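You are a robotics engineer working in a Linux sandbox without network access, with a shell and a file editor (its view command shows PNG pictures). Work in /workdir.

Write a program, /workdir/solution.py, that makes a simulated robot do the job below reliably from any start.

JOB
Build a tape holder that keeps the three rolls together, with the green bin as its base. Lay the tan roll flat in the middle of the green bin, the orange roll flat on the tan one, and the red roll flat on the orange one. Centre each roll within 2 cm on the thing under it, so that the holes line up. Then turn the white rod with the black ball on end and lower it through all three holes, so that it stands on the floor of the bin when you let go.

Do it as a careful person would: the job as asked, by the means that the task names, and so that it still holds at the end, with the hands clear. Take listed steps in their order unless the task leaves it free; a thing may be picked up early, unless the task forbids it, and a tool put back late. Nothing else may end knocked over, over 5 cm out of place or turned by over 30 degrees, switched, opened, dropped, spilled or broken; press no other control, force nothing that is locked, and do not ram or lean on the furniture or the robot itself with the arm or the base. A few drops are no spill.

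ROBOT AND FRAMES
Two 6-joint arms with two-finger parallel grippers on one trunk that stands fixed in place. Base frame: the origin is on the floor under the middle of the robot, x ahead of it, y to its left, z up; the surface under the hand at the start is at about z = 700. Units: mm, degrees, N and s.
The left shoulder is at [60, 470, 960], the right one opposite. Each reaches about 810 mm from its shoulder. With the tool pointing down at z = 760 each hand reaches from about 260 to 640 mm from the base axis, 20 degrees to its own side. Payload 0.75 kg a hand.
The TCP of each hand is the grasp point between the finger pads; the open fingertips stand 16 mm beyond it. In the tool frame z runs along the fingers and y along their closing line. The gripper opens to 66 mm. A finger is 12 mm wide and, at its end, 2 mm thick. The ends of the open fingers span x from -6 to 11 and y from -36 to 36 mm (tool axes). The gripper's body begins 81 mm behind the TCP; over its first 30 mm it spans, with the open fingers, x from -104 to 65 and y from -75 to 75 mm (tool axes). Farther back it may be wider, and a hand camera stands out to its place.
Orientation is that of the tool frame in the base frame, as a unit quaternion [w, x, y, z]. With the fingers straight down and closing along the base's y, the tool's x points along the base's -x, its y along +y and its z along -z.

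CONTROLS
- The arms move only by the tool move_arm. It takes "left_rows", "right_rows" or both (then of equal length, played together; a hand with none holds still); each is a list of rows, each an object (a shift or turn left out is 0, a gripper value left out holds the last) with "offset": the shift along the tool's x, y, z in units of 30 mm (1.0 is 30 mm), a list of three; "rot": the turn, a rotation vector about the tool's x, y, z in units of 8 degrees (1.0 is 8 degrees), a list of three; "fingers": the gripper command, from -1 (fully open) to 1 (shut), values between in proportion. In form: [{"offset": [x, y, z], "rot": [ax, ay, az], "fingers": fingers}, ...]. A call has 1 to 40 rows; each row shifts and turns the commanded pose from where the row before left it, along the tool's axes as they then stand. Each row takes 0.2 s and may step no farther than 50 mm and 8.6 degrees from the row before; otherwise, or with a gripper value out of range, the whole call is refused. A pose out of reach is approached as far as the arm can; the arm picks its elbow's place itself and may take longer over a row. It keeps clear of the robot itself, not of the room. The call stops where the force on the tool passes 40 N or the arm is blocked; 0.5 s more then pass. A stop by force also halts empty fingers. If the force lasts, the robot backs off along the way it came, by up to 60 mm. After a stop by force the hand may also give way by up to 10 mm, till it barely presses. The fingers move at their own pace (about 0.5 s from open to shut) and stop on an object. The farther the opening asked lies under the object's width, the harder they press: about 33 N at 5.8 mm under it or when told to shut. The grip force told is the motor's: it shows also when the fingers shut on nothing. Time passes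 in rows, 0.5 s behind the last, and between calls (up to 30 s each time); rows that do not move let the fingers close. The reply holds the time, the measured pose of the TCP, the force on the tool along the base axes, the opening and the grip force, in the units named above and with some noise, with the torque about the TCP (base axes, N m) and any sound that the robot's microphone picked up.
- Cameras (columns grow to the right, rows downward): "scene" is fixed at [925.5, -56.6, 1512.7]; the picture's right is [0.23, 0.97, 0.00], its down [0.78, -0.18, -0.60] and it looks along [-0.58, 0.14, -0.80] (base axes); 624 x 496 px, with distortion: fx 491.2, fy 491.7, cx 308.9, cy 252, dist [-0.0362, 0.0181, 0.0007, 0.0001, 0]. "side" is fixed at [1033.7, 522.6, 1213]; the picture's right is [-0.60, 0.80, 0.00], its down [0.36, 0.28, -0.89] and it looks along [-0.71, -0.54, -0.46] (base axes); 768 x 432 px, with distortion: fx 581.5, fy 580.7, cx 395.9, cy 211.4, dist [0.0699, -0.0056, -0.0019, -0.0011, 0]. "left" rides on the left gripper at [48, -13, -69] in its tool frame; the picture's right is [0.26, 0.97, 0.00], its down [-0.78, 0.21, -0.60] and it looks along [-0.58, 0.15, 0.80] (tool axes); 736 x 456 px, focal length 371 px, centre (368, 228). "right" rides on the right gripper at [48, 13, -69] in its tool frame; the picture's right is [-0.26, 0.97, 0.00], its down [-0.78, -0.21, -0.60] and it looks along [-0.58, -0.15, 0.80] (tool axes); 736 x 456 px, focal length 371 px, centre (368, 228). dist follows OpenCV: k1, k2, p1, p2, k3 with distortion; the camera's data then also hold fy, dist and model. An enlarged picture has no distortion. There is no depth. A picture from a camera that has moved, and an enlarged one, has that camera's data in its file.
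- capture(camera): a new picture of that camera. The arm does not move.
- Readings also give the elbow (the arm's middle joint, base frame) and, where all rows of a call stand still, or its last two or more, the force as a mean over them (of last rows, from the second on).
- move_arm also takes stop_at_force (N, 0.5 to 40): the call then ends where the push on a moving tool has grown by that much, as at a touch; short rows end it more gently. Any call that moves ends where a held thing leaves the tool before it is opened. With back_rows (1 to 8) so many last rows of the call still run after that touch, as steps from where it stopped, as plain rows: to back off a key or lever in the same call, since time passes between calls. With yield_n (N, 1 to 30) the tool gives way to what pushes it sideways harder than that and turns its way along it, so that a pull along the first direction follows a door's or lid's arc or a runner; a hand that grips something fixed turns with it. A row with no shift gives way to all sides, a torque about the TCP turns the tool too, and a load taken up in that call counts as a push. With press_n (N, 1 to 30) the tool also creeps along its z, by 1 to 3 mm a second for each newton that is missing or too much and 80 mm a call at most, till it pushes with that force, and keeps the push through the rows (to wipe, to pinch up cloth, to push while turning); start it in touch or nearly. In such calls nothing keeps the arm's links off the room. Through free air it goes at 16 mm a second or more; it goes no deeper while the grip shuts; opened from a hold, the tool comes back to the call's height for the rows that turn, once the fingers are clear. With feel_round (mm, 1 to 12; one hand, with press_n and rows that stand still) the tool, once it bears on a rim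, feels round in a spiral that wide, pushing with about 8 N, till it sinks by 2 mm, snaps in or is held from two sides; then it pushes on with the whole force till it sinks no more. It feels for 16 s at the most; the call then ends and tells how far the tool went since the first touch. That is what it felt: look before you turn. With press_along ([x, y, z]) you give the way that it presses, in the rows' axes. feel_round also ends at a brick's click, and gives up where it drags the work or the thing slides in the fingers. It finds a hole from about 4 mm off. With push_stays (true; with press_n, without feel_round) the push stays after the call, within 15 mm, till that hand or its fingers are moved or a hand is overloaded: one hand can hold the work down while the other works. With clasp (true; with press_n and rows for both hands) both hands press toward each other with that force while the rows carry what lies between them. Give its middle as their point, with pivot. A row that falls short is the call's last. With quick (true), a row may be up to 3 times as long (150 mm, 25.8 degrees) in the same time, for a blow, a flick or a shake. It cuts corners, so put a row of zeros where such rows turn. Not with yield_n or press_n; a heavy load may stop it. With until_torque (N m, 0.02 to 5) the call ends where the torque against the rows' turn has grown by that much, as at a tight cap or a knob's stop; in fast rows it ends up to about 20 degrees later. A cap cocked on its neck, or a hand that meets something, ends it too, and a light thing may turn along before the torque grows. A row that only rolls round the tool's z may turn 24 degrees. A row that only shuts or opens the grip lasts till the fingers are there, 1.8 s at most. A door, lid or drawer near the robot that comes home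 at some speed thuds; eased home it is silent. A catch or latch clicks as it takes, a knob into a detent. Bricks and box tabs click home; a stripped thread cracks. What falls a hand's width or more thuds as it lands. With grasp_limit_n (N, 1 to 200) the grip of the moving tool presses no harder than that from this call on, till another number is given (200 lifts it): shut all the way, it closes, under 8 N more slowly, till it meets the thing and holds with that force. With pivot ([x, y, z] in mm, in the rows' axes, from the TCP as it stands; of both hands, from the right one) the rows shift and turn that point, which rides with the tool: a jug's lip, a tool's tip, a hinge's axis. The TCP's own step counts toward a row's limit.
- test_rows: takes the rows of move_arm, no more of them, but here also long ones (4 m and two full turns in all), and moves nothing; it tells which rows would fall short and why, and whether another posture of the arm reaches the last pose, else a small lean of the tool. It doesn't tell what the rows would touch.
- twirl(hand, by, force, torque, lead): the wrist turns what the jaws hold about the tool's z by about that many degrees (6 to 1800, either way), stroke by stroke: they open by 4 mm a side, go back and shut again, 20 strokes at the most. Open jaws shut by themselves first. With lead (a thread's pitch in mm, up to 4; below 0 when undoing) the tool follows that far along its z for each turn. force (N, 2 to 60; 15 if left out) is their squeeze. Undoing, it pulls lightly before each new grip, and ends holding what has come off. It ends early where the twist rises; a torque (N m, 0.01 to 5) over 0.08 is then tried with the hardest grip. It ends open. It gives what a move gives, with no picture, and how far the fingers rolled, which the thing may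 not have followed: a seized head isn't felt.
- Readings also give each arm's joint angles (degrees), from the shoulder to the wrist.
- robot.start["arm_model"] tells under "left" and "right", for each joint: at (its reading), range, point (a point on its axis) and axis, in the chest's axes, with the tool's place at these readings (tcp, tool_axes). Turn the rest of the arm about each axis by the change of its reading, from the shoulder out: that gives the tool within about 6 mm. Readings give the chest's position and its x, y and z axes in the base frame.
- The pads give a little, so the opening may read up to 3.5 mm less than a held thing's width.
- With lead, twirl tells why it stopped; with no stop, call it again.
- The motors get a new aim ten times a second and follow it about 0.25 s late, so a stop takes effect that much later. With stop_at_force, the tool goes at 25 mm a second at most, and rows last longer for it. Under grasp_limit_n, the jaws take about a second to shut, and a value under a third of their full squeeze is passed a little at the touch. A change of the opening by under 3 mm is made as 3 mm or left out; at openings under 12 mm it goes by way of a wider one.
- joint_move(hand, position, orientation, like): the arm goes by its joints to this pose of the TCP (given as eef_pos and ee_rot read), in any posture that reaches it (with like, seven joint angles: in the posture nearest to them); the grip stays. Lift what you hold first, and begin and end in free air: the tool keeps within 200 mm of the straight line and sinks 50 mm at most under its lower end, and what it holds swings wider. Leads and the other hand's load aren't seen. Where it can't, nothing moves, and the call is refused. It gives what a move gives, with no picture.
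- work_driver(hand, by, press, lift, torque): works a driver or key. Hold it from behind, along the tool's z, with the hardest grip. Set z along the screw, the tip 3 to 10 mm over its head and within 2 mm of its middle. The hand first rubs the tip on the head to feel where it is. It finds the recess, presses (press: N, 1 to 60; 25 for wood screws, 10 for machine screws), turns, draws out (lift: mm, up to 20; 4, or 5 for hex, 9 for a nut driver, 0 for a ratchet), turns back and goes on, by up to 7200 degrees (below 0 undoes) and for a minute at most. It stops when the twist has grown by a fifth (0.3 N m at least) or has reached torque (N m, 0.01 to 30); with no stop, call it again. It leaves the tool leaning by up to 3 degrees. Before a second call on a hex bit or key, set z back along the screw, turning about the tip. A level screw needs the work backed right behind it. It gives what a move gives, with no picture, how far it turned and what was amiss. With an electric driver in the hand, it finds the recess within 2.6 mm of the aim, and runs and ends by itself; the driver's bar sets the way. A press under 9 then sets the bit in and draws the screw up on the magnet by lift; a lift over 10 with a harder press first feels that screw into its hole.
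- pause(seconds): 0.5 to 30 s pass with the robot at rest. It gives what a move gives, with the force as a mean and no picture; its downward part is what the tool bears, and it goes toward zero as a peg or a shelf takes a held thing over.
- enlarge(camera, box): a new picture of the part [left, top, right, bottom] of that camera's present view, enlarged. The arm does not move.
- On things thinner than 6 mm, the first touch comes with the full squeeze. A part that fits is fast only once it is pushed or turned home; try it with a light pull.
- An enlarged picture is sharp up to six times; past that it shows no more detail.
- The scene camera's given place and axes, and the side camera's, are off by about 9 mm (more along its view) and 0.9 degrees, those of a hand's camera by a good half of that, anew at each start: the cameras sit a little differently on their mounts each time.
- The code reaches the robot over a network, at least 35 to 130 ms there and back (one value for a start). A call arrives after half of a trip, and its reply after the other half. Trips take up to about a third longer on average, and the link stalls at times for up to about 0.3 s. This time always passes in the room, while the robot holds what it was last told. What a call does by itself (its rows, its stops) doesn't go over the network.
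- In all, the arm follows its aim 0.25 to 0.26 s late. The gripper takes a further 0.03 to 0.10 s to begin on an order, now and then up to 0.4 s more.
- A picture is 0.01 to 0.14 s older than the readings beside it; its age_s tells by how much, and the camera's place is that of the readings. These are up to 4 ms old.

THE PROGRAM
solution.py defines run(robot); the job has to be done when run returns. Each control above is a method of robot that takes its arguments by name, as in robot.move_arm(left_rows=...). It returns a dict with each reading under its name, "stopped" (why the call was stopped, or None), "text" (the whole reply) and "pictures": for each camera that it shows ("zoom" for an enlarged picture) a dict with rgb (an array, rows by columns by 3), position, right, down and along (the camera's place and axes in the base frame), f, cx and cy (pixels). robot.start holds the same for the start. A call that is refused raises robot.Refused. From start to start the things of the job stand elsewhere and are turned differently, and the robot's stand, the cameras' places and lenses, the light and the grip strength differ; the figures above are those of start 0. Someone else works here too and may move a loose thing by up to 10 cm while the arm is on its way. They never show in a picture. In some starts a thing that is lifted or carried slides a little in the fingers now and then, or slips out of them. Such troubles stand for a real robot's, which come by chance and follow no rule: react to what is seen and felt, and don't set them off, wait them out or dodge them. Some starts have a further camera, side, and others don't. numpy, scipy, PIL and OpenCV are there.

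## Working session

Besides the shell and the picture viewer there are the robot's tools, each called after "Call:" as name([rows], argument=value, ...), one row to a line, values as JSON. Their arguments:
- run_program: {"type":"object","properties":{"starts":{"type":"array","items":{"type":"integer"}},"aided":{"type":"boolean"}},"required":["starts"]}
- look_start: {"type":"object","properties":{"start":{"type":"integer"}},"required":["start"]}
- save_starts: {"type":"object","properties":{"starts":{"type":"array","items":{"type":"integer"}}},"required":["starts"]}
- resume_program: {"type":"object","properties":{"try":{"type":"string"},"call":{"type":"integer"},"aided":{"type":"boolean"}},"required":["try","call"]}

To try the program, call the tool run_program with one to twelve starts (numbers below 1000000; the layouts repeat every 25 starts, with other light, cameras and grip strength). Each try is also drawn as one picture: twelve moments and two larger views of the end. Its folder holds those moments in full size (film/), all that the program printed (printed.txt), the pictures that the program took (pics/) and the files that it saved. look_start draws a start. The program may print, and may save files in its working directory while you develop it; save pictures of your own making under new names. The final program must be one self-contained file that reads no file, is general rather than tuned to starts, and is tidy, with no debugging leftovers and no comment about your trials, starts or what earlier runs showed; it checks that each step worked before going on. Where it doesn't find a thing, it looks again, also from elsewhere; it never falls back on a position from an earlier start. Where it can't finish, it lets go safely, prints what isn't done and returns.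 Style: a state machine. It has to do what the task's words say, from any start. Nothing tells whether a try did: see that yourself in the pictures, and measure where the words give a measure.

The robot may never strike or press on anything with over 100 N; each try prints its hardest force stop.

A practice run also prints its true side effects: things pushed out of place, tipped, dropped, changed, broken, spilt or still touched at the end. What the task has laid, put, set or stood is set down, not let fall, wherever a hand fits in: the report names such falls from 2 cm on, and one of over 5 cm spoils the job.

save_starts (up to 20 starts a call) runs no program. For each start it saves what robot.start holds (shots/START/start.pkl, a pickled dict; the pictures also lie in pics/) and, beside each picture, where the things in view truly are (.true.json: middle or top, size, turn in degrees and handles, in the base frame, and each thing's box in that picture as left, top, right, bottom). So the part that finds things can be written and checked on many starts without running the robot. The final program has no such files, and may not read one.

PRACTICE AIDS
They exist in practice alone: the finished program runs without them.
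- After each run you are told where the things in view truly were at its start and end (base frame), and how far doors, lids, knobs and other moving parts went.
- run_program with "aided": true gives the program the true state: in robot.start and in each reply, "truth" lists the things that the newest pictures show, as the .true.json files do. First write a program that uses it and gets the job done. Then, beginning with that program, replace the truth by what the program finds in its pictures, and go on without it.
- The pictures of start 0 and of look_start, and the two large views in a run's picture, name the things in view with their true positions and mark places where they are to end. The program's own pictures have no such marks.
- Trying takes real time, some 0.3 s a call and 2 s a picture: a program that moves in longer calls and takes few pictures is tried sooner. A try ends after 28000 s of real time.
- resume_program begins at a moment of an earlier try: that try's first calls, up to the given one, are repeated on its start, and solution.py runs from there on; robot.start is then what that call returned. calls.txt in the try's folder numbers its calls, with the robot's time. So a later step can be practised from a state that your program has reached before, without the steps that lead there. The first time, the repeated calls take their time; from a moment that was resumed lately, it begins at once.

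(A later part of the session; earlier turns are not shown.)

Call:
run_program(starts=[19,22,26,34,38,35], aided=true)

```text
start 19: the program ran to its end; ended at 426 s after 210 calls; force stops 0; side effects: none; picture: runs/017_start19/film.png
truly, at the start (base frame, mm): tape roll middle [398.0, 150.0, 724.0], turned -9.0 degrees; first green parts bin top [367.0, -51.0, 706.0], turned 4.0 degrees; marking tape roll middle [358.0, -229.0, 725.0], turned -4.0 degrees; warning tape roll middle [548.0, -337.0, 724.0], turned -125.0 degrees; downrod middle [578.0, 28.0, 721.0], turned 4.0 degrees; parts bin middle [367.0, -51.0, 730.0], turned 4.0 degrees
truly, at the end (base frame, mm): tape roll middle [365.0, -41.0, 730.0], turned 3.0 degrees; marking tape roll middle [352.0, -43.0, 782.0], turned 30.0 degrees; warning tape roll middle [548.0, -337.0, 724.0], turned -125.0 degrees; downrod middle [578.0, 28.0, 721.0], turned 4.0 degrees
Trouble in SEARCH: the tan roll isn't found
Trouble in APPROACH: the right hand's camera doesn't show the orange roll where it was
Trouble in APPROACH: the right hand's camera doesn't show the tan roll where it was
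Trouble in APPROACH: the right hand's camera doesn't show the tan roll where it was
Trouble in CARRY: the left arm was stopped in row 4 (left hand): the held thing left the tool; the commanded pose is now the measured one
Trouble in SEARCH: the green bin isn't found
Trouble in SEARCH: the green bin isn't found
Not in place: green bin, tan roll, orange roll, red roll, rod
cpu 139 s False

start 22: the program ran to its end; ended at 1084 s after 717 calls; force stops 18, the hardest at 43 N; side effects: bin spare was pushed out of place; picture: runs/017_start22/film.png
truly, at the start (base frame, mm): tape roll middle [346.0, 248.0, 724.0], turned 154.0 degrees; first green parts bin top [403.0, -4.0, 706.0], turned -179.0 degrees; marking tape roll middle [307.0, -153.0, 725.0], turned 169.0 degrees; warning tape roll middle [577.0, -253.0, 724.0], turned 74.0 degrees; downrod middle [559.0, 91.0, 721.0], turned -99.0 degrees; parts bin middle [403.0, -4.0, 730.0], turned -179.0 degrees; tape measure middle [700.0, -243.0, 733.0], turned -90.0 degrees
truly, at the end (base frame, mm): tape roll middle [448.0, 99.0, 730.0], turned 149.0 degrees; first green parts bin top [449.0, 101.0, 706.0], turned 3.0 degrees; marking tape roll middle [447.0, 101.0, 779.0], turned -106.0 degrees; warning tape roll middle [448.0, 101.0, 828.0], turned 16.0 degrees; downrod middle [450.0, 101.0, 806.0], turned 98.0 degrees
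was stopped in row 2 (left hand): the force on the tool passed its limit at 40 N (the readings are from after the stop)
Trouble in LOWER: the left arm was stopped in row 1 (left hand): the force on the tool passed its limit at 40 N (the readings are from after the stop)
Trouble in LOWER: the left arm was stopped in row 2 (left hand): the force on the tool passed its limit at 40 N (the readings are from after the stop)
Trouble in LOWER: the left arm was stopped in row 2 (left hand): the force on the tool passed its limit at 40 N (the readings are from after the stop)
Trouble in LOWER: the left arm was stopped in row 3 (left hand): the force on the tool passed its limit at 40 N (the readings are from after the stop)
Trouble in LOWER: the left arm was stopped in row 2 (left hand): the force on the tool passed its limit at 40 N (the readings are from after the stop)
The tape holder is built.
cpu 333 s False

start 26: the program ran to its end; ended at 921 s after 618 calls; force stops 10, the hardest at 42 N; side effects: none; picture: runs/017_start26/film.png
truly, at the start (base frame, mm): tape roll middle [312.0, 306.0, 724.0], turned -58.0 degrees; first green parts bin top [330.0, 23.0, 706.0], turned -90.0 degrees; marking tape roll middle [305.0, -136.0, 725.0], turned -173.0 degrees; warning tape roll middle [566.0, -196.0, 724.0], turned -22.0 degrees; downrod middle [575.0, 143.0, 721.0], turned 134.0 degrees; parts bin middle [330.0, 23.0, 730.0], turned -90.0 degrees
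truly, at the end (base frame, mm): tape roll middle [312.0, 60.0, 730.0], turned -133.0 degrees; first green parts bin top [310.0, 62.0, 706.0], turned -98.0 degrees; marking tape roll middle [311.0, 56.0, 779.0], turned 12.0 degrees; warning tape roll middle [299.0, -103.0, 724.0], turned 171.0 degrees; downrod middle [575.0, 143.0, 721.0], turned 134.0 degrees
the tool passed its limit at 40 N (the readings are from after the sto
Trouble in APPROACH: the right hand's camera doesn't show the orange roll where it was
Trouble in LOWER: the red roll doesn't go down
Trouble in LOWER: the red roll doesn't go down
Trouble in LOWER: the red roll doesn't go down
Trouble in LOWER: the right arm was stopped in row 4 (right hand): the force on the tool passed its limit at 42 N (the readings are from after the sto
Trouble in LOWER: the red roll doesn't go down
Trouble in LOWER: the red roll doesn't go down
Trouble in LOWER: the red roll doesn't go down
Trouble in LOWER: the red roll doesn't go down
Trouble in LOWER: the red roll doesn't go down
Trouble in LOWER: the red roll doesn't go down
Trouble in LOWER: the red roll doesn't go down
Trouble in LOWER: the red roll doesn't go down
Trouble in LOWER: the red roll doesn't go down
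Not in place: red roll, rod
cpu 254 s False

start 34: the program ran to its end; ended at 260 s after 171 calls; force stops 0; side effects: none; picture: runs/017_start34/film.png
truly, at the start (base frame, mm): tape roll middle [343.0, 408.0, 724.0], turned 174.0 degrees; first green parts bin top [339.0, 145.0, 706.0], turned 94.0 degrees; marking tape roll middle [376.0, -38.0, 725.0], turned -29.0 degrees; warning tape roll middle [568.0, -78.0, 724.0], turned 12.0 degrees; downrod middle [522.0, 314.0, 721.0], turned 16.0 degrees; parts bin middle [339.0, 145.0, 730.0], turned 94.0 degrees
truly, at the end (base frame, mm): tape roll middle [325.0, 142.0, 730.0], turned 94.0 degrees; first green parts bin top [327.0, 141.0, 706.0], turned 94.0 degrees; marking tape roll middle [325.0, 139.0, 779.0], turned -51.0 degrees; warning tape roll middle [325.0, 141.0, 828.0], turned 21.0 degrees; downrod middle [325.0, 141.0, 806.0], turned -178.0 degrees; parts bin middle [327.0, 141.0, 730.0], turned 94.0 degrees
The tape holder is built.
cpu 53 s False

start 38: the program ran to its end; ended at 215 s after 147 calls; force stops 0; side effects: none; picture: runs/017_start38/film.png
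truly, at the start (base frame, mm): tape roll middle [367.0, 306.0, 724.0], turned -157.0 degrees; first green parts bin top [380.0, 71.0, 706.0], turned -90.0 degrees; marking tape roll middle [443.0, -215.0, 725.0], turned -70.0 degrees; warning tape roll middle [554.0, 13.0, 724.0], turned -151.0 degrees; downrod middle [613.0, 279.0, 721.0], turned -145.0 degrees; parts bin middle [380.0, 71.0, 730.0], turned -90.0 degrees
truly, at the end (base frame, mm): tape roll middle [375.0, 69.0, 730.0], turned 126.0 degrees; first green parts bin top [376.0, 69.0, 706.0], turned -90.0 degrees; marking tape roll middle [375.0, 71.0, 779.0], turned 55.0 degrees; warning tape roll middle [377.0, 71.0, 828.0], turned -160.0 degrees; downrod middle [376.0, 71.0, 806.0], turned 129.0 degrees
The tape holder is built.
cpu 38 s False

start 35: the program ran to its end; ended at 298 s after 209 calls; force stops 0; side effects: none; picture: runs/017_start35/film.png
truly, at the start (base frame, mm): tape roll middle [370.0, -11.0, 724.0], turned -90.0 degrees; first green parts bin top [463.0, -202.0, 706.0], turned 41.0 degrees; marking tape roll middle [354.0, -408.0, 725.0], turned -72.0 degrees; warning tape roll middle [543.0, -430.0, 724.0], turned 73.0 degrees; downrod middle [453.0, 111.0, 721.0], turned -10.0 degrees; parts bin middle [463.0, -202.0, 730.0], turned 41.0 degrees; tape measure middle [750.0, -391.0, 733.0], turned -90.0 degrees
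truly, at the end (base frame, mm): tape roll middle [458.0, -198.0, 730.0], turned -67.0 degrees; marking tape roll middle [460.0, -199.0, 779.0], turned -31.0 degrees; warning tape roll middle [458.0, -198.0, 828.0], turned 103.0 degrees; downrod middle [459.0, -198.0, 806.0], turned 94.0 degrees; parts bin middle [458.0, -200.0, 730.0], turned 41.0 degrees
Trouble in PLAN: no hand can get at the rod
Trouble in PLAN: no hand can get at the rod
The tape holder is built.
cpu 57 s False
```

```bash
cd /workdir && ls && wc -l src/* && cat dev/brief.sh dev/ctx.sh dev/build.sh && ls runs | tail -20
```

```text
__pycache__
dev
old
pics
runs
shots
solution.py
src
start0
  122 src/a_geometry.py
  107 src/b_views.py
  264 src/c_things.py
  141 src/d_fit.py
   79 src/e_find.py
   47 src/f_chain.py
  134 src/g_arm.py
  299 src/h_world.py
  396 src/i_plan.py
  297 src/j_job.py
 1886 total
#!/bin/bash
# brief view: plans, troubles, surveys' holder count, sounds
for r in "$@"; do echo "== $r"; grep -E '^\[ *[0-9]+\] plan|^Trouble|^The|^Not|CRASH|SOUND|stopped' /workdir/runs/$r/diag.txt | sed -E 's/ +/ /g; s/\[ /[/g; s/\.([] ])/\1/g; s/plan ->APPROACH//; s/stopped: time.*stopped in/stopped in/; s/ opening [0-9]+//' | cut -c1-130 | uniq -c | sed 's/^ *1 //' ; done
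#!/bin/bash
# ctx.sh RUN fromcall tocall
awk -v a=$2 -v b=$3 '{ if (match($0,/^\[ *[0-9]+\]/)) {n=substr($0,2,RLENGTH-2)+0}; if (n>=a && n<=b) print }' /workdir/runs/$1/diag.txt | grep -v '^Trouble.*was stopped' | sed -E 's/ rem\[[^]]*\]//; s/\.0([],])/\1/g; s/ +/ /g; s/\[ /[/g; s/ \]/]/g; s/, / /g; s/stopped: time.*stopped in/stopped in/; s/\(the readings.*//; s/; the commanded.*//; s/\.([] ])/\1/g; s/ opening [0-9]+//; s/green\[0 0 0\] //' | cut -c1-${W:-190}
#!/bin/bash
cd /workdir; cat src/*.py > solution.py
if [ "$1" != "final" ]; then cat dev/diag.py >> solution.py; fi
if [ "$1" = "noside" ]; then sed -i 's/^NOSIDE=False/NOSIDE=True/' solution.py; fi
python3 -m py_compile solution.py && wc -l solution.py
015_start3
015_start6
015_start7
015_start9
016_start15
016_start16
016_start17
016_start18
016_start19
016_start20
016_start21
016_start22
016_start23
016_start24
017_start19
017_start22
017_start26
017_start34
017_start35
017_start38
```

```bash
cd /workdir && cat src/a_geometry.py src/b_views.py src/c_things.py
```

```text
"""Stacks three tape rolls in the green bin and stands the rod in their holes.

Things are found by fitting their outlines to the pictures. The same fits tell where the soft
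arms truly are and how a thing sits in the fingers. A state machine (Job) moves one thing at a time.
"""
import collections
import contextlib
import copy
import enum
import functools
import itertools

import cv2
import numpy as np
from scipy.spatial.transform import Rotation

TABLE_Z = 700.0
UP = np.array([0.0, 0.0, 1.0])
DOWN = np.diag([-1.0, 1.0, -1.0])  # The tool's axes with the fingers straight down.
HANDS = ("left", "right")


# ---------------------------------------------------------------- geometry
# A pose is a 4 x 4 matrix. Lengths are in mm, angles in degrees.

def unit(v):
    v = np.asarray(v, float)
    return v / (np.linalg.norm(v, axis=-1, keepdims=True) + 1e-12)


def heading(angle):
    return np.array([np.cos(np.radians(angle)), np.sin(np.radians(angle)), 0.0])


def bearing(v):
    return np.degrees(np.arctan2(v[1], v[0]))


def wrap(angle, period=360.0):
    return (angle + period / 2) % period - period / 2


def angle_between(a, b):
    return np.degrees(np.arccos(np.clip(unit(a) @ unit(b), -1, 1)))


def turn(vector):
    """The rotation matrix of a rotation vector."""
    return cv2.Rodrigues(np.radians(np.asarray(vector, float)))[0]


def about_y(angle):
    c, s = np.cos(np.radians(angle)), np.sin(np.radians(angle))
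    return np.array([[c, 0, s], [0, 1, 0], [-s, 0, c]])


def about_z(angle):
    c, s = np.cos(np.radians(angle)), np.sin(np.radians(angle))
    return np.array([[c, -s, 0], [s, c, 0], [0, 0, 1]])


def turn_vector(matrix):
    return Rotation.from_matrix(matrix).as_rotvec(degrees=True)


def turn_onto(a, b):
    """The smallest rotation that takes direction a to direction b."""
    return turn(unit(np.cross(a, b)) * angle_between(a, b))


def pose(position=(0, 0, 0), axes=None):
    result = np.eye(4)
    result[:3, 3] = position
    if axes is not None:
        result[:3, :3] = axes
    return result


def inverse(frame):
    return pose(-frame[:3, :3].T @ frame[:3, 3], frame[:3, :3].T)


def to_world(frame, points):
    return np.asarray(points, float) @ frame[:3, :3].T + frame[:3, 3]


def to_local(frame, points):
    return (np.asarray(points, float) - frame[:3, 3]) @ frame[:3, :3]


def moved(frame, shift=(0, 0, 0), rotation=(0, 0, 0)):
    """The pose shifted, and turned about its own origin, along the world's axes."""
    return pose(frame[:3, 3] + shift, turn(rotation) @ frame[:3, :3])


def raised(frame, height):
    return pose(frame[:3, 3] + height * UP, frame[:3, :3])


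def backed(tool, distance):
    """The tool's pose drawn back along its fingers."""
    return tool @ pose(-distance * UP)


def difference(a, b):
    """The shift and the rotation vector that lead from pose b to pose a."""
    return np.r_[a[:3, 3] - b[:3, 3], turn_vector(a[:3, :3] @ b[:3, :3].T)]


def apart(a, b):
    """The distance between two points, seen from above."""
    return np.hypot(a[0] - b[0], a[1] - b[1])


def blend(a, b, share):
    step = difference(b, a) * share
    return moved(a, step[:3], step[3:])


def ramp(x, low, high):
    return np.clip((x - low) / (high - low), 0.0, 1.0)


# ---------------------------------------------------------------- pictures

TABLE_COLOUR = np.array([0.59, 0.925, 1.0])
# Hue ramps up between the first two numbers and down between the next two;
# the last two are the ramp of the saturation.
HUES = {
    "red": (-28, -18, 10, 16, 0.18, 0.30),
    "orange": (11, 17, 33, 39, 0.22, 0.34),
    "tan": (32, 38, 66, 85, 0.14, 0.26),
    "warm": (-28, -18, 66, 85, 0.16, 0.28),
    "green": (105, 122, 158, 172, 0.25, 0.40),
    "bin": (115, 128, 148, 154, 0.30, 0.45),
    "table": (170, 180, 205, 220, 0.12, 0.22),
}


def colour_balance(rgb, gains=(1, 1, 1)):
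    """Channel gains that take a camera's colour cast out, judged by the table if that is in view."""
    small = rgb[::4, ::4].astype(np.float32) / 255
    hue, sat, val = cv2.split(cv2.cvtColor(small, cv2.COLOR_RGB2HSV))
    table = (hue > 176) & (hue < 206) & (sat > 0.2) & (sat < 0.6) & (val > 0.4) & (val < 0.97)
    if table.mean() < 0.04:
        return np.float32(gains)
    gains = TABLE_COLOUR / np.median(small[table], axis=0)
    return np.clip(gains / gains[1], 0.85, 1.18).astype(np.float32)


def camera_pose(picture):
    axes = np.array([picture["right"], picture["down"], picture["along"]], float).T
    return pose(picture["position"], Rotation.from_matrix(axes).as_matrix())


class Body:
    """Anything with a pose that a fit may adjust."""

    def __init__(self, frame):
        self.pose = np.array(frame, float)

    @property
    def position(self):
        return self.pose[:3, 3]


class View:
    """A picture whose camera sits at `mount` on `body`."""

    def __init__(self, picture, body, gains, mount=None):
        self.body, self.gains = body, gains
        self.mount = np.eye(4) if mount is None else mount
        self.focal = np.array([picture["f"], picture.get("fy", picture["f"])], float)
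        self.centre = np.array([picture["cx"], picture["cy"]], float) - 0.5
        self.dist = picture.get("dist")
        raw = np.asarray(picture["rgb"], np.float32) / 255
        self.rgb = cv2.GaussianBlur(raw, (0, 0), 0.8) * gains
        self.size = np.array(self.rgb.shape[1::-1])
        self.maps = {}

    @property
    def camera(self):
        return self.body.pose @ self.mount

    def project(self, points):
        local = to_local(self.camera, points)
        flat = local[..., :2] / np.maximum(local[..., 2:], 1.0)
        if self.dist is not None:
            k1, k2, p1, p2, k3 = self.dist
            x, y = np.moveaxis(np.clip(flat, -1.5, 1.5), -1, 0)
            r = x * x + y * y
            s = 1 + r * (k1 + r * (k2 + r * k3))
            flat = np.stack([x * s + 2 * p1 * x * y + p2 * (r + 2 * x * x),
                             y * s + 2 * p2 * x * y + p1 * (r + 2 * y * y)], -1)
        return flat * self.focal + self.centre

    def depth(self, points):
        return to_local(self.camera, points)[..., 2]

    def shows(self, points, margin=3):
        pixels = self.project(points)
        inside = np.all((pixels > margin) & (pixels < self.size - 1 - margin), axis=-1)
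        return inside & (self.depth(points) > 15)

    def likeness(self, colour):
        """For each pixel, how well it matches the named colour, from 0 to 1."""
        if colour not in self.maps:
            hue, sat, val = cv2.split(cv2.cvtColor(self.rgb, cv2.COLOR_RGB2HSV))
            if colour in ("white", "grey"):
                match = ramp(-sat, -0.28, -0.16) * ramp(val, 0.38, 0.55)
            elif colour == "black":
                match = ramp(-val, -0.42, -0.28) * ramp(-sat * val, -0.16, -0.10)
            else:
                a, b, c, d, pale, strong = HUES[colour]
                hue = np.where(hue > 300, hue - 360, hue)
                match = (ramp(hue, a, b) * ramp(-hue, -d, -c) * ramp(sat, pale, strong)
                         * ramp(sat * val, 0.03, 0.07))
            self.maps[colour] = match.astype(np.float32)
        return self.maps[colour]

    def amount(self, colour, points):
        """How much of the colour the picture shows at those of the points that it takes in."""
        pixels = self.project(points)[self.shows(points)]
        return self.sample(self.likeness(colour), pixels[None]).mean() if len(pixels) else 0.0

    @staticmethod
    def sample(image, pixels, border=cv2.BORDER_REPLICATE):
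        return cv2.remap(image, pixels.astype(np.float32), None, cv2.INTER_LINEAR, borderMode=border)


# ---------------------------------------------------------------- the things

def box_gap(offsets, half):
    """The distance from a box about the origin; below 0 inside it."""
    beyond = abs(offsets) - half
    return np.linalg.norm(np.maximum(beyond, 0), axis=-1) + np.minimum(beyond.max(-1), 0)


def ring_gap(points, inner, outer, low, high, axis=2):
    """The distance from a hollow cylinder about one of the axes; below 0 inside it."""
    radius = np.linalg.norm(np.delete(points, axis, -1), axis=-1)
    offsets = np.stack([radius - (inner + outer) / 2, points[..., axis] - (low + high) / 2], -1)
    return box_gap(offsets, [(outer - inner) / 2, (high - low) / 2])


def circle(count):
    return np.array([heading(angle) for angle in np.arange(count) * 360 / count])


def rectangle(half, z):
    unit_square = [p for s in np.linspace(-1, 1, 9) for p in ((s, -1, 1), (s, 1, 1), (-1, s, 1), (1, s, 1))]
    return np.array(unit_square) * [*half, z]


class Edges:
    """Points on a thing's edges, with the edges' directions and the way to their coloured side."""

    def __init__(self):
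        self.parts = []

    def add(self, points, along, inward, colour, crease=False, keep=True):
        """A crease is a fold within the colour that is brighter on the inward side."""
        points = np.asarray(points, float)
        keep = np.broadcast_to(keep, len(points))
        self.parts.append([np.broadcast_to(a, points.shape)[keep] for a in (points, along, inward)]
                          + [np.full(keep.sum(), colour, "U8"), np.full(keep.sum(), crease)])

    def line(self, a, b, count, inward, colour, crease=False):
        a, b = np.asarray(a, float), np.asarray(b, float)
        share = (np.arange(count)[:, None] + 0.5) / count
        self.add(a + share * (b - a), unit(b - a), inward, colour, crease)

    def flanks(self, eye, axis, radius, low, high, count, colour):
        """The two straight outlines of a cylinder about `axis` through the origin."""
        across = eye - (eye @ axis) * axis
        if np.linalg.norm(across) < 1.1 * radius:
            return
        cos = radius / np.linalg.norm(across)
        for side in (-1, 1):
            out = cos * unit(across) + side * np.sqrt(1 - cos * cos) * np.cross(axis, unit(across))
            self.line(radius * out + low * axis, radius * out + high * axis, count, -out, colour)

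    def arrays(self):
        return [np.concatenate(column) for column in zip(*self.parts)]


class Thing(Body):
    """A thing of the job. In its own frame it tells:

    edges(eye): the edges that can be seen from there.
    gap(points): how far the points are from it.
    marks(): colours, with points where a picture shows them (weight over 0) or doesn't.
    coloured_right(view): whether the picture shows its colours where it is thought to be.
    rest is the height of its origin over what it lies on; yaws are the turns that look different
    when it lies flat; tilts are those it may have after a fall; hull is points that enclose it.
    """

    AXIS = UP

    def __init__(self):
        super().__init__(np.eye(4))
        self.found = self.handled = self.laid = False

    @property
    def axis(self):
        return self.pose[:3, :3] @ self.AXIS

    @property
    def tilt(self):
        """How far it is from lying flat."""
        return 90 - abs(90 - angle_between(self.axis, UP))

    @property
    def points(self):
        return to_world(self.pose, self.hull)

    def lies_on(self, base):
        """Whether no part of its underside is more than a little off that height."""
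        return abs(self.position[2] - self.rest - base) + self.radius * np.sin(np.radians(self.tilt)) < 3.6

    def level(self, base):
        """Takes it to lie flat at that height."""
        axes = turn_onto(self.axis, self.flat_axis(self.axis)) @ self.pose[:3, :3]
        self.pose = pose([*self.position[:2], base + self.rest], axes)

    @staticmethod
    def flat_axis(axis):
        """The nearest direction that its axis has when it lies flat."""
        return UP if axis[2] >= 0 else -UP

    def distance(self, points):
        return self.gap(to_local(self.pose, points))


class Roll(Thing):
    """A roll of tape; its z is its axis and its origin its middle."""

    OUTER, CORE, HOLE, WALL_MIDDLE = 54.7, 40.8, 38.0, 44.6
    radius, yaws, tilts = 55.0, range(1), (14, 28, 55, 90)

    def __init__(self, colour, height):
        super().__init__()
        self.name, self.colour, self.rest = colour + " roll", colour, height / 2
        self.hull = np.vstack([self.OUTER * circle(16) + z * UP for z in (-self.rest, 0, self.rest)])

    def edges(self, eye):
        out = circle(72 if np.linalg.norm(eye) > 160 else 180)
        along = np.cross(UP, out)
        face = UP * self.rest * np.sign(eye[2])
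        side_seen = np.sum(unit(eye - self.OUTER * out) * out, axis=1)
        edges = Edges()
        edges.add(self.OUTER * out - face, along, face, "warm", keep=side_seen > 0.05)
        edges.flanks(eye, UP, self.OUTER, 3 - self.rest, self.rest - 3, 8, "warm")
        if abs(eye[2]) > self.rest + 8:
            edges.add(self.CORE * out + face, along, out, "warm")
            edges.add(self.OUTER * out + face, along, -out, "warm", keep=side_seen < -0.02)
            edges.add(self.OUTER * out + face, along, -out, "warm", True, keep=side_seen > 0.1)
        else:
            edges.add(self.OUTER * out + face, along, -face, "warm", keep=side_seen > 0.05)
        return edges

    def gap(self, points):
        return ring_gap(points, self.HOLE, self.OUTER, -self.rest, self.rest)

    def marks(self):
        ring, top = circle(24), self.rest * UP
        return [(self.colour, 47 * ring + top, 0.6), (self.colour, 52 * ring, 0.4),
                ("warm", 22 * ring + top, -0.4), ("warm", 70 * ring + top, -0.4)]

    def coloured_right(self, view):
        out = circle(36)
        points = to_world(self.pose, np.r_[self.OUTER * out - UP * self.rest / 2, 50 * out])
        amounts = {colour: view.amount(colour, points) for colour in ("tan", "orange", "red")}
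        return amounts[self.colour] >= max(0.12, *amounts.values())


class Bin(Thing):
    """The open bin; its x is its long axis and its origin the middle of its underside."""

    LIP, BODY, INSIDE = np.array([85.8, 65.8]), np.array([79.7, 59.7]), np.array([75.0, 55.0])
    RIM_Z, LIP_Z, FLOOR_Z = 59.5, 46.5, 6.3
    name, radius, rest, yaws, tilts = "green bin", 108.0, 0.0, range(0, 180, 10), ()
    hull = np.array(list(itertools.product((-LIP[0], LIP[0]), (-LIP[1], LIP[1]), (0, RIM_Z))))

    def edges(self, eye):
        edges = Edges()
        for axis, sign in itertools.product((0, 1), (-1, 1)):
            out, along = np.eye(3)[axis] * sign, np.eye(3)[1 - axis]
            if eye @ out < self.LIP[axis]:
                levels = [(self.LIP, self.RIM_Z - 0.6, -out, False)]
            else:
                levels = [(self.BODY, 0.5, UP, False), (self.LIP, self.LIP_Z, UP, True)]
            if eye @ out < self.INSIDE[axis] - 25:
                levels += [(self.INSIDE, self.RIM_Z - 0.8, out, True), (self.INSIDE, self.FLOOR_Z, -out, True)]
            for half, z, inward, crease in levels:
                middle, reach = out * half[axis] + UP * z, along * (half[1 - axis] - 7)
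                edges.line(middle - reach, middle + reach, 22 if axis else 16, inward, "green", crease)
        for sx, sy in itertools.product((-1, 1), repeat=2):
            corner = np.r_[(self.BODY - 0.3) * (sx, sy), 0]
            if (eye[0] * sx > self.BODY[0]) != (eye[1] * sy > self.BODY[1]):
                edges.line(corner + 4 * UP, corner + 40 * UP, 6, -corner, "green")
        return edges

    def gap(self, points):
        def block(half, low, high):
            return box_gap(points - UP * (low + high) / 2, np.r_[half, (high - low) / 2])

        outside = np.minimum(block(self.BODY, 0, self.RIM_Z), block(self.LIP, self.LIP_Z, self.RIM_Z))
        return np.maximum(outside, -block(self.INSIDE, self.FLOOR_Z, 400))

    def marks(self):
        return [("bin", rectangle(self.LIP - 6, self.RIM_Z), 0.6), ("bin", rectangle(self.BODY - 6, 0), 0.4),
                ("bin", rectangle(self.LIP + 12, self.RIM_Z), -0.5), ("bin", rectangle(self.BODY + 14, 0), -0.5)]

    def coloured_right(self, view):
        return view.amount("green", to_world(self.pose, rectangle(self.LIP - 5, self.RIM_Z))) > 0.3


class Rod(Thing):
    """The rod; its x points from the yoke to the ball and its origin is its middle."""

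    HALF, TUBE, BALL, BALL_X, YOKE, YOKE_X = 100.0, 12.7, 21.0, 82.0, 27.0, -58.0
    AXIS = np.array([1.0, 0, 0])
    name, radius, rest, yaws, tilts = "rod", 105.0, 21.0, range(0, 360, 8), (-30, -15, 15, 30, 50, 70, 90)
    hull = np.vstack([np.roll(circle(8), 1, axis=1) * radius + [x, 0, 0] for x, radius in
                      ((-100, 21), (-60, 21), (-20, 13), (20, 13), (55, 13), (82, 21), (100, 13))])

    @property
    def tilt(self):
        return abs(90 - angle_between(self.axis, UP))

    @staticmethod
    def flat_axis(axis):
        return unit(axis * [1, 1, 0])

    def point(self, x):
        return self.position + x * self.axis

    def edges(self, eye):
        axis, edges = self.AXIS, Edges()
        edges.flanks(eye, axis, self.TUBE, self.YOKE_X + 6, self.BALL_X - 22, 30, "white")
        middle = axis * self.BALL_X
        look = unit(eye - middle)
        cos = self.BALL / max(np.linalg.norm(eye - middle), 1.1 * self.BALL)
        first = unit(np.cross(look, axis + 1e-3))
        ring = circle(48) @ np.array([first, np.cross(look, first), look])
        out = cos * look + np.sqrt(1 - cos * cos) * ring
        edges.add(middle + self.BALL * out, np.cross(look, ring), -ring, "black", keep=abs(out[:, 0]) < 0.72)
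        if unit(eye - axis * self.HALF)[0] > (0.15 if np.linalg.norm(eye - middle) < 250 else 0.4):
            out = np.roll(circle(32), 1, axis=1)
            end = np.where(out @ eye > self.TUBE, self.HALF - 1.3, self.HALF)[:, None] * axis
            edges.add(end + self.TUBE * out, np.cross(axis, out), -out, "grey")
        return edges

    def gap(self, points):
        tube = ring_gap(points, -self.TUBE, self.TUBE, -self.HALF, self.HALF, axis=0)
        yoke = ring_gap(points, -self.YOKE, self.YOKE - 3, -self.HALF, self.YOKE_X, axis=0)
        ball = np.linalg.norm(points - [self.BALL_X, 0, 0], axis=-1) - self.BALL
        return np.minimum.reduce([tube, yoke, np.maximum(ball, points[..., 0] - self.HALF)])

    def marks(self):
        line = np.linspace(-50, 50, 14)[:, None] * self.AXIS
        return [("white", line, 0.65), ("black", (self.BALL_X - 3) * self.AXIS + 9 * circle(6), 0.35),
                ("white", np.r_[line + [0, 36, 0], line - [0, 36, 0]], -0.65)]

    def coloured_right(self, view):
        tube = np.split(self.point(np.linspace(-50, 58, 18)[:, None]), 3)
        ball = to_world(self.pose, 15 * np.roll(circle(12), 1, axis=1) + [self.BALL_X - 4, 0, 0])
        return (max(view.amount("white", part) for part in tube) > 0.35
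                and (view.amount("black", ball) > 0.4 or not view.shows(ball).all()))


class Fingers(Thing):
    """The outlines of the two fingers as the hand's own camera sees them, in the tool frame."""

    name, radius = "fingers", 80.0

    def __init__(self, opening):
        super().__init__()
        self.opening = opening

    def edges(self, eye):
        edges = Edges()
        for side in (-1, 1):
            y = side * self.opening / 2
            edges.line([8.5, y + side * 1.45, 16], [17.1, y + side * 15.6, -29], 20, [-1, -side, 0], "black")
            edges.line([-1.3, y, 16], [8.5, y, 16], 8, [0, side, -1], "black")
            edges.line([-1.3, y, 16], [-12.1, y, -29], 20, [1, side, 0], "black")
        return edges

    def gap(self, points):
        return np.ones(points.shape[:-1])
```

```bash
cd /workdir && cat src/d_fit.py src/e_find.py
```

```text
# ---------------------------------------------------------------- fitting models to pictures

def hidden(points, eye, solids):
    """Which of the points have one of the solids between them and the eye."""
    steps = np.r_[np.arange(3, 120, 3.0), np.arange(120, 420, 10.0)]
    rays = points[:, None] + unit(eye - points)[:, None] * steps[:, None]
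    before = steps < np.linalg.norm(eye - points, axis=1)[:, None]
    blocked = np.zeros(len(points), bool)
    for solid in solids:
        if np.linalg.norm(solid.position - points.mean(0)) < 400 + solid.radius:
            blocked |= np.any((solid.distance(rays) < -1) & before, axis=1)
    return blocked


class Match:
    """The edges that a picture shows near where a thing's model puts them."""

    def __init__(self, view, thing, reach, others=()):
        self.view, self.thing = view, thing
        eye = view.camera[:3, 3]
        local, along, inward, colours, creases = thing.edges(to_local(thing.pose, eye)).arrays()
        points = to_world(thing.pose, local)
        keep = view.shows(points, 5)
        if keep.any():
            keep[keep] = ~hidden(points[keep], eye, [thing, *(o for o in others if o is not thing)])
        local, along, inward, colours, creases, points = (
            a[keep] for a in (local, along, inward, colours, creases, points))
        pixels = view.project(points)
        tangent = unit(view.project(to_world(thing.pose, local + 0.5 * along)) - pixels)
        normal = tangent @ [[0, 1], [-1, 0]]
        inside = view.project(to_world(thing.pose, local + 0.5 * unit(inward))) - pixels
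        normal *= -np.sign(np.sum(normal * inside, axis=1))[:, None]
        scale = view.focal[0] / view.depth(points)
        offset, found = np.zeros(len(points)), np.zeros(len(points), bool)
        for colour in set(colours):
            some = colours == colour
            offset[some], found[some] = self.search(
                pixels[some], normal[some], reach * scale[some] + 1.5, colour, creases[some])
        covered = np.zeros(len(points), bool)  # By a finger or an arm, which are black.
        if len(points):
            dark = view.sample(view.likeness("black"), (pixels + 2 * normal)[None])[0] > 0.5
            covered = dark & (colours != "grey")
        self.expected = int(np.sum(found | ~covered))
        self.local, self.normal, self.scale = local[found], normal[found], scale[found]
        self.target = (pixels + offset[:, None] * normal)[found]
        self.crease = creases[found]

    def search(self, pixels, normal, reach, colour, crease):
        """Along each normal, the offset of the edge that best fits the colours on its two sides."""
        view, gap = self.view, 3
        width = int(min(reach.max(), 110)) + gap + 1
        offsets = np.arange(-width, width + 1.0)
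        line = pixels[:, None] + offsets[:, None] * normal[:, None]
        sideways = 1.5 * (normal @ [[0, 1], [-1, 0]])[:, None]

        def profile(image):
            return sum(view.sample(image, line + k * sideways) for k in (-1, 0, 1)) / 3

        rgb, like = profile(view.rgb), profile(view.likeness(colour))
        slope = np.linalg.norm(np.gradient(rgb, axis=1), axis=2)
        inner, outer = np.roll(like, gap, 1), np.roll(like, -gap, 1)
        light = rgb.sum(2) + 0.1
        darkening = 1 - np.roll(light, -gap, 1) / np.roll(light, gap, 1)
        fold = np.minimum(inner, outer) * ramp(darkening, 0.03, 0.3) * 0.7 * (reach < 25)[:, None]
        if colour == "green":  # The floor behind the bin is green too, but of a bluer kind.
            outer = np.roll(profile(view.likeness("bin")), -gap, 1) * (1 - 0.4 * ramp(abs(darkening), 0.1, 0.3))
        outline = inner * (1 - outer)
        score = np.where(crease[:, None], fold, outline) * ramp(slope, 0.004, 0.02)
        if colour not in ("black", "grey"):  # Where a black finger covers a thing, that isn't its edge.
            score *= 1 - np.roll(profile(view.likeness("black")), -gap - 1, 1)
        peak = (slope >= np.roll(slope, 1, 1)) & (slope > np.roll(slope, -1, 1))
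        seen = np.all((line > gap) & (line < view.size - 1 - gap), axis=2)
        score *= peak & seen & (abs(offsets) <= np.minimum(reach, width - gap - 1)[:, None])
        rank = score * np.sqrt(slope) * (1 - 0.5 * (offsets / reach[:, None]) ** 2) * (score > 0.15)
        best = np.clip(np.argmax(rank, axis=1), 1, len(offsets) - 2)
        rows = np.arange(len(pixels))
        a, b, c = (slope[rows, best + k] for k in (-1, 0, 1))
        fine = np.clip(0.5 * (a - c) / np.minimum(a - 2 * b + c, -1e-9), -0.5, 0.5)
        return offsets[best] + fine, rank[rows, best] > 0

    def errors(self):
        """How far each found edge lies outside the model's, in mm at the thing."""
        pixels = self.view.project(to_world(self.thing.pose, self.local))
        return np.sum((self.target - pixels) * self.normal, axis=1) / self.scale

    def slopes(self, body):
        """How the model's edges move outward as the body shifts and turns."""
        points = to_world(self.thing.pose, self.local)
        camera = self.view.camera
        local = to_local(camera, points)
        sight = np.c_[self.normal, -np.sum(self.normal * local[:, :2], axis=1) / local[:, 2]]
        push = sight @ camera[:3, :3].T
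        sign = (body is self.thing) - (body is self.view.body)
        return sign * np.c_[push, np.radians(np.cross(points - body.position, push))]

    def good(self):
        return int(np.sum(abs(self.errors()) < 0.6 + 1.0 / self.scale))


class Fit:
    """Adjusts the poses of the `free` bodies till the models' edges lie on the pictures' edges.

    sights: pairs of a view and a thing in it. free: for each body, how far it may be off
    (three shifts and three turns along the world's axes). reaches: how far to search, by turns.
    """

    def __init__(self, sights, free, reaches, others=()):
        self.before = {body: body.pose for body in free}
        stiffness = 1 / np.concatenate([np.asarray(free[body], float) for body in free]) ** 2
        for reach in reaches:
            self.matches = [Match(view, thing, reach, others) for view, thing in sights]
            for narrowing in (1.0, 0.5, 0.25, 0.15):
                system = np.diag(stiffness)
                pull = stiffness * np.concatenate([difference(self.before[body], body.pose) for body in free])
                for match in self.matches:
                    errors = match.errors()
                    noise = 0.3 + 0.5 / match.scale
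                    spread = np.maximum(noise, reach * narrowing)
                    weights = 1 / (1 + (errors / spread) ** 2) ** 2 / (noise * spread) / 6
                    slopes = np.hstack([match.slopes(body) for body in free])
                    system += slopes.T @ (slopes * weights[:, None])
                    pull += slopes.T @ (errors * weights)
                for body, step in zip(free, np.linalg.solve(system, pull).reshape(-1, 6)):
                    body.pose = moved(body.pose, step[:3], step[3:])

    def undo(self):
        for body, frame in self.before.items():
            body.pose = frame

    def share(self):
        """The share of the models' edge points that lie on edges of the pictures."""
        return sum(m.good() for m in self.matches) / max(sum(m.expected for m in self.matches), 1)

    def merit(self):
        return sum(m.good() ** 2 / max(m.expected, 1) for m in self.matches)

    def witnesses(self, thing, share=0.45):
        """The views that show the thing's edges where it is now thought to be."""
        return [m.view for m in self.matches if m.thing is thing and m.good() >= max(20, share * m.expected)]


# ---------------------------------------------------------------- finding things

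CELL = 4.0
GRID = np.stack(np.meshgrid(np.arange(100, 900, CELL), np.arange(-720, 720, CELL), indexing="ij"), -1)
HELD_STILL = 1e-3


def from_above(view, colour, z):
    """The colour's likeness at each cell of the grid, in the level plane at height z."""
    points = np.dstack([GRID, np.full(GRID.shape[:2], z)])
    pixels = np.where(view.shows(points, 0)[..., None], view.project(points), -9)
    return view.sample(view.likeness(colour), pixels, cv2.BORDER_CONSTANT)


def table_area(view):
    """The cells within the outline of the table, as far as the picture shows it."""
    table = cv2.morphologyEx((from_above(view, "table", TABLE_Z) > 0.5).astype(np.uint8),
                             cv2.MORPH_OPEN, np.ones((9, 9)))
    area = np.zeros_like(table)
    count, labels, stats, _ = cv2.connectedComponentsWithStats(table)
    if count > 1:
        large = 1 + np.flatnonzero(stats[1:, cv2.CC_STAT_AREA] > 0.15 * stats[1:, cv2.CC_STAT_AREA].max())
        cv2.fillConvexPoly(area, cv2.convexHull(cv2.findNonZero(np.isin(labels, large).astype(np.uint8))), 1)
    return area


def likely_poses(thing, view, base=TABLE_Z, count=5, askew=False):
    """The poses in which the picture looks most as if the thing lay, flat or askew, at the height `base`."""
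    if askew:
        attitudes = [about_z(yaw) @ about_y(-tilt) for yaw in range(0, 360, 15) for tilt in thing.tilts]
    else:
        attitudes = [about_z(yaw) for yaw in thing.yaws]
    area = table_area(view)
    area = cv2.erode(area, np.ones((19, 19))) if isinstance(thing, Bin) else cv2.dilate(area, np.ones((25, 25)))
    border, (rows, columns), peaks = 36, area.shape, []

    @functools.cache
    def layer(colour, level):
        return np.pad(from_above(view, colour, base + 6 * level), border)

    for axes in attitudes:
        height = -(thing.hull @ axes[2]).min()
        score = np.zeros(area.shape, np.float32)
        for colour, points, weight in thing.marks():
            for i, j, level in np.round((points @ axes.T + height * UP) / [CELL, CELL, 6]).astype(int):
                score += weight / len(points) * layer(colour, level)[border + i:, border + j:][:rows, :columns]
        score *= area
        for _ in range(count):
            i, j = np.unravel_index(score.argmax(), score.shape)
            peaks.append((score[i, j], pose([*GRID[i, j], base + height], axes)))
            cv2.circle(score, (int(j), int(i)), 6, 0, cv2.FILLED)
    poses = []
    peaks.sort(key=lambda peak: -peak[0])
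    for score, guess in peaks:
        if len(poses) < count and score > max(0.15, 0.5 * peaks[0][0]) and all(
                apart(guess[:3, 3], p[:3, 3]) > 25 or np.linalg.norm(difference(guess, p)[3:]) > 25 for p in poses):
            poses.append(guess)
    return poses


def doubt_of(thing, shift, angle):
    """How far a fit may move the thing. What lies flat stays flat."""
    if thing.tilt < 0.1:
        return [shift, shift, HELD_STILL, HELD_STILL, HELD_STILL, angle]
    return [shift] * 3 + [angle] * 3


def best_fit(thing, views, guesses, others, doubt=None, reaches=(16, 8, 4, 2)):
    """Fits the thing from each guess and leaves it in the best sound pose. Gives that fit's share, or 0."""
    best, known = (0.0, 0.0, thing.pose), thing.position
    for guess in guesses:
        thing.pose = guess
        fit = Fit([(view, thing) for view in views], {thing: doubt or doubt_of(thing, 30, 20)}, reaches, others)
        stayed = np.linalg.norm(thing.position - known) < 20  # Elsewhere, its colours have to tell it from others.
        if fit.merit() > best[0] and any(stayed or thing.coloured_right(view) for view in fit.witnesses(thing)):
            best = fit.merit(), fit.share(), thing.pose
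    thing.pose = best[2]
    return best[1]
```

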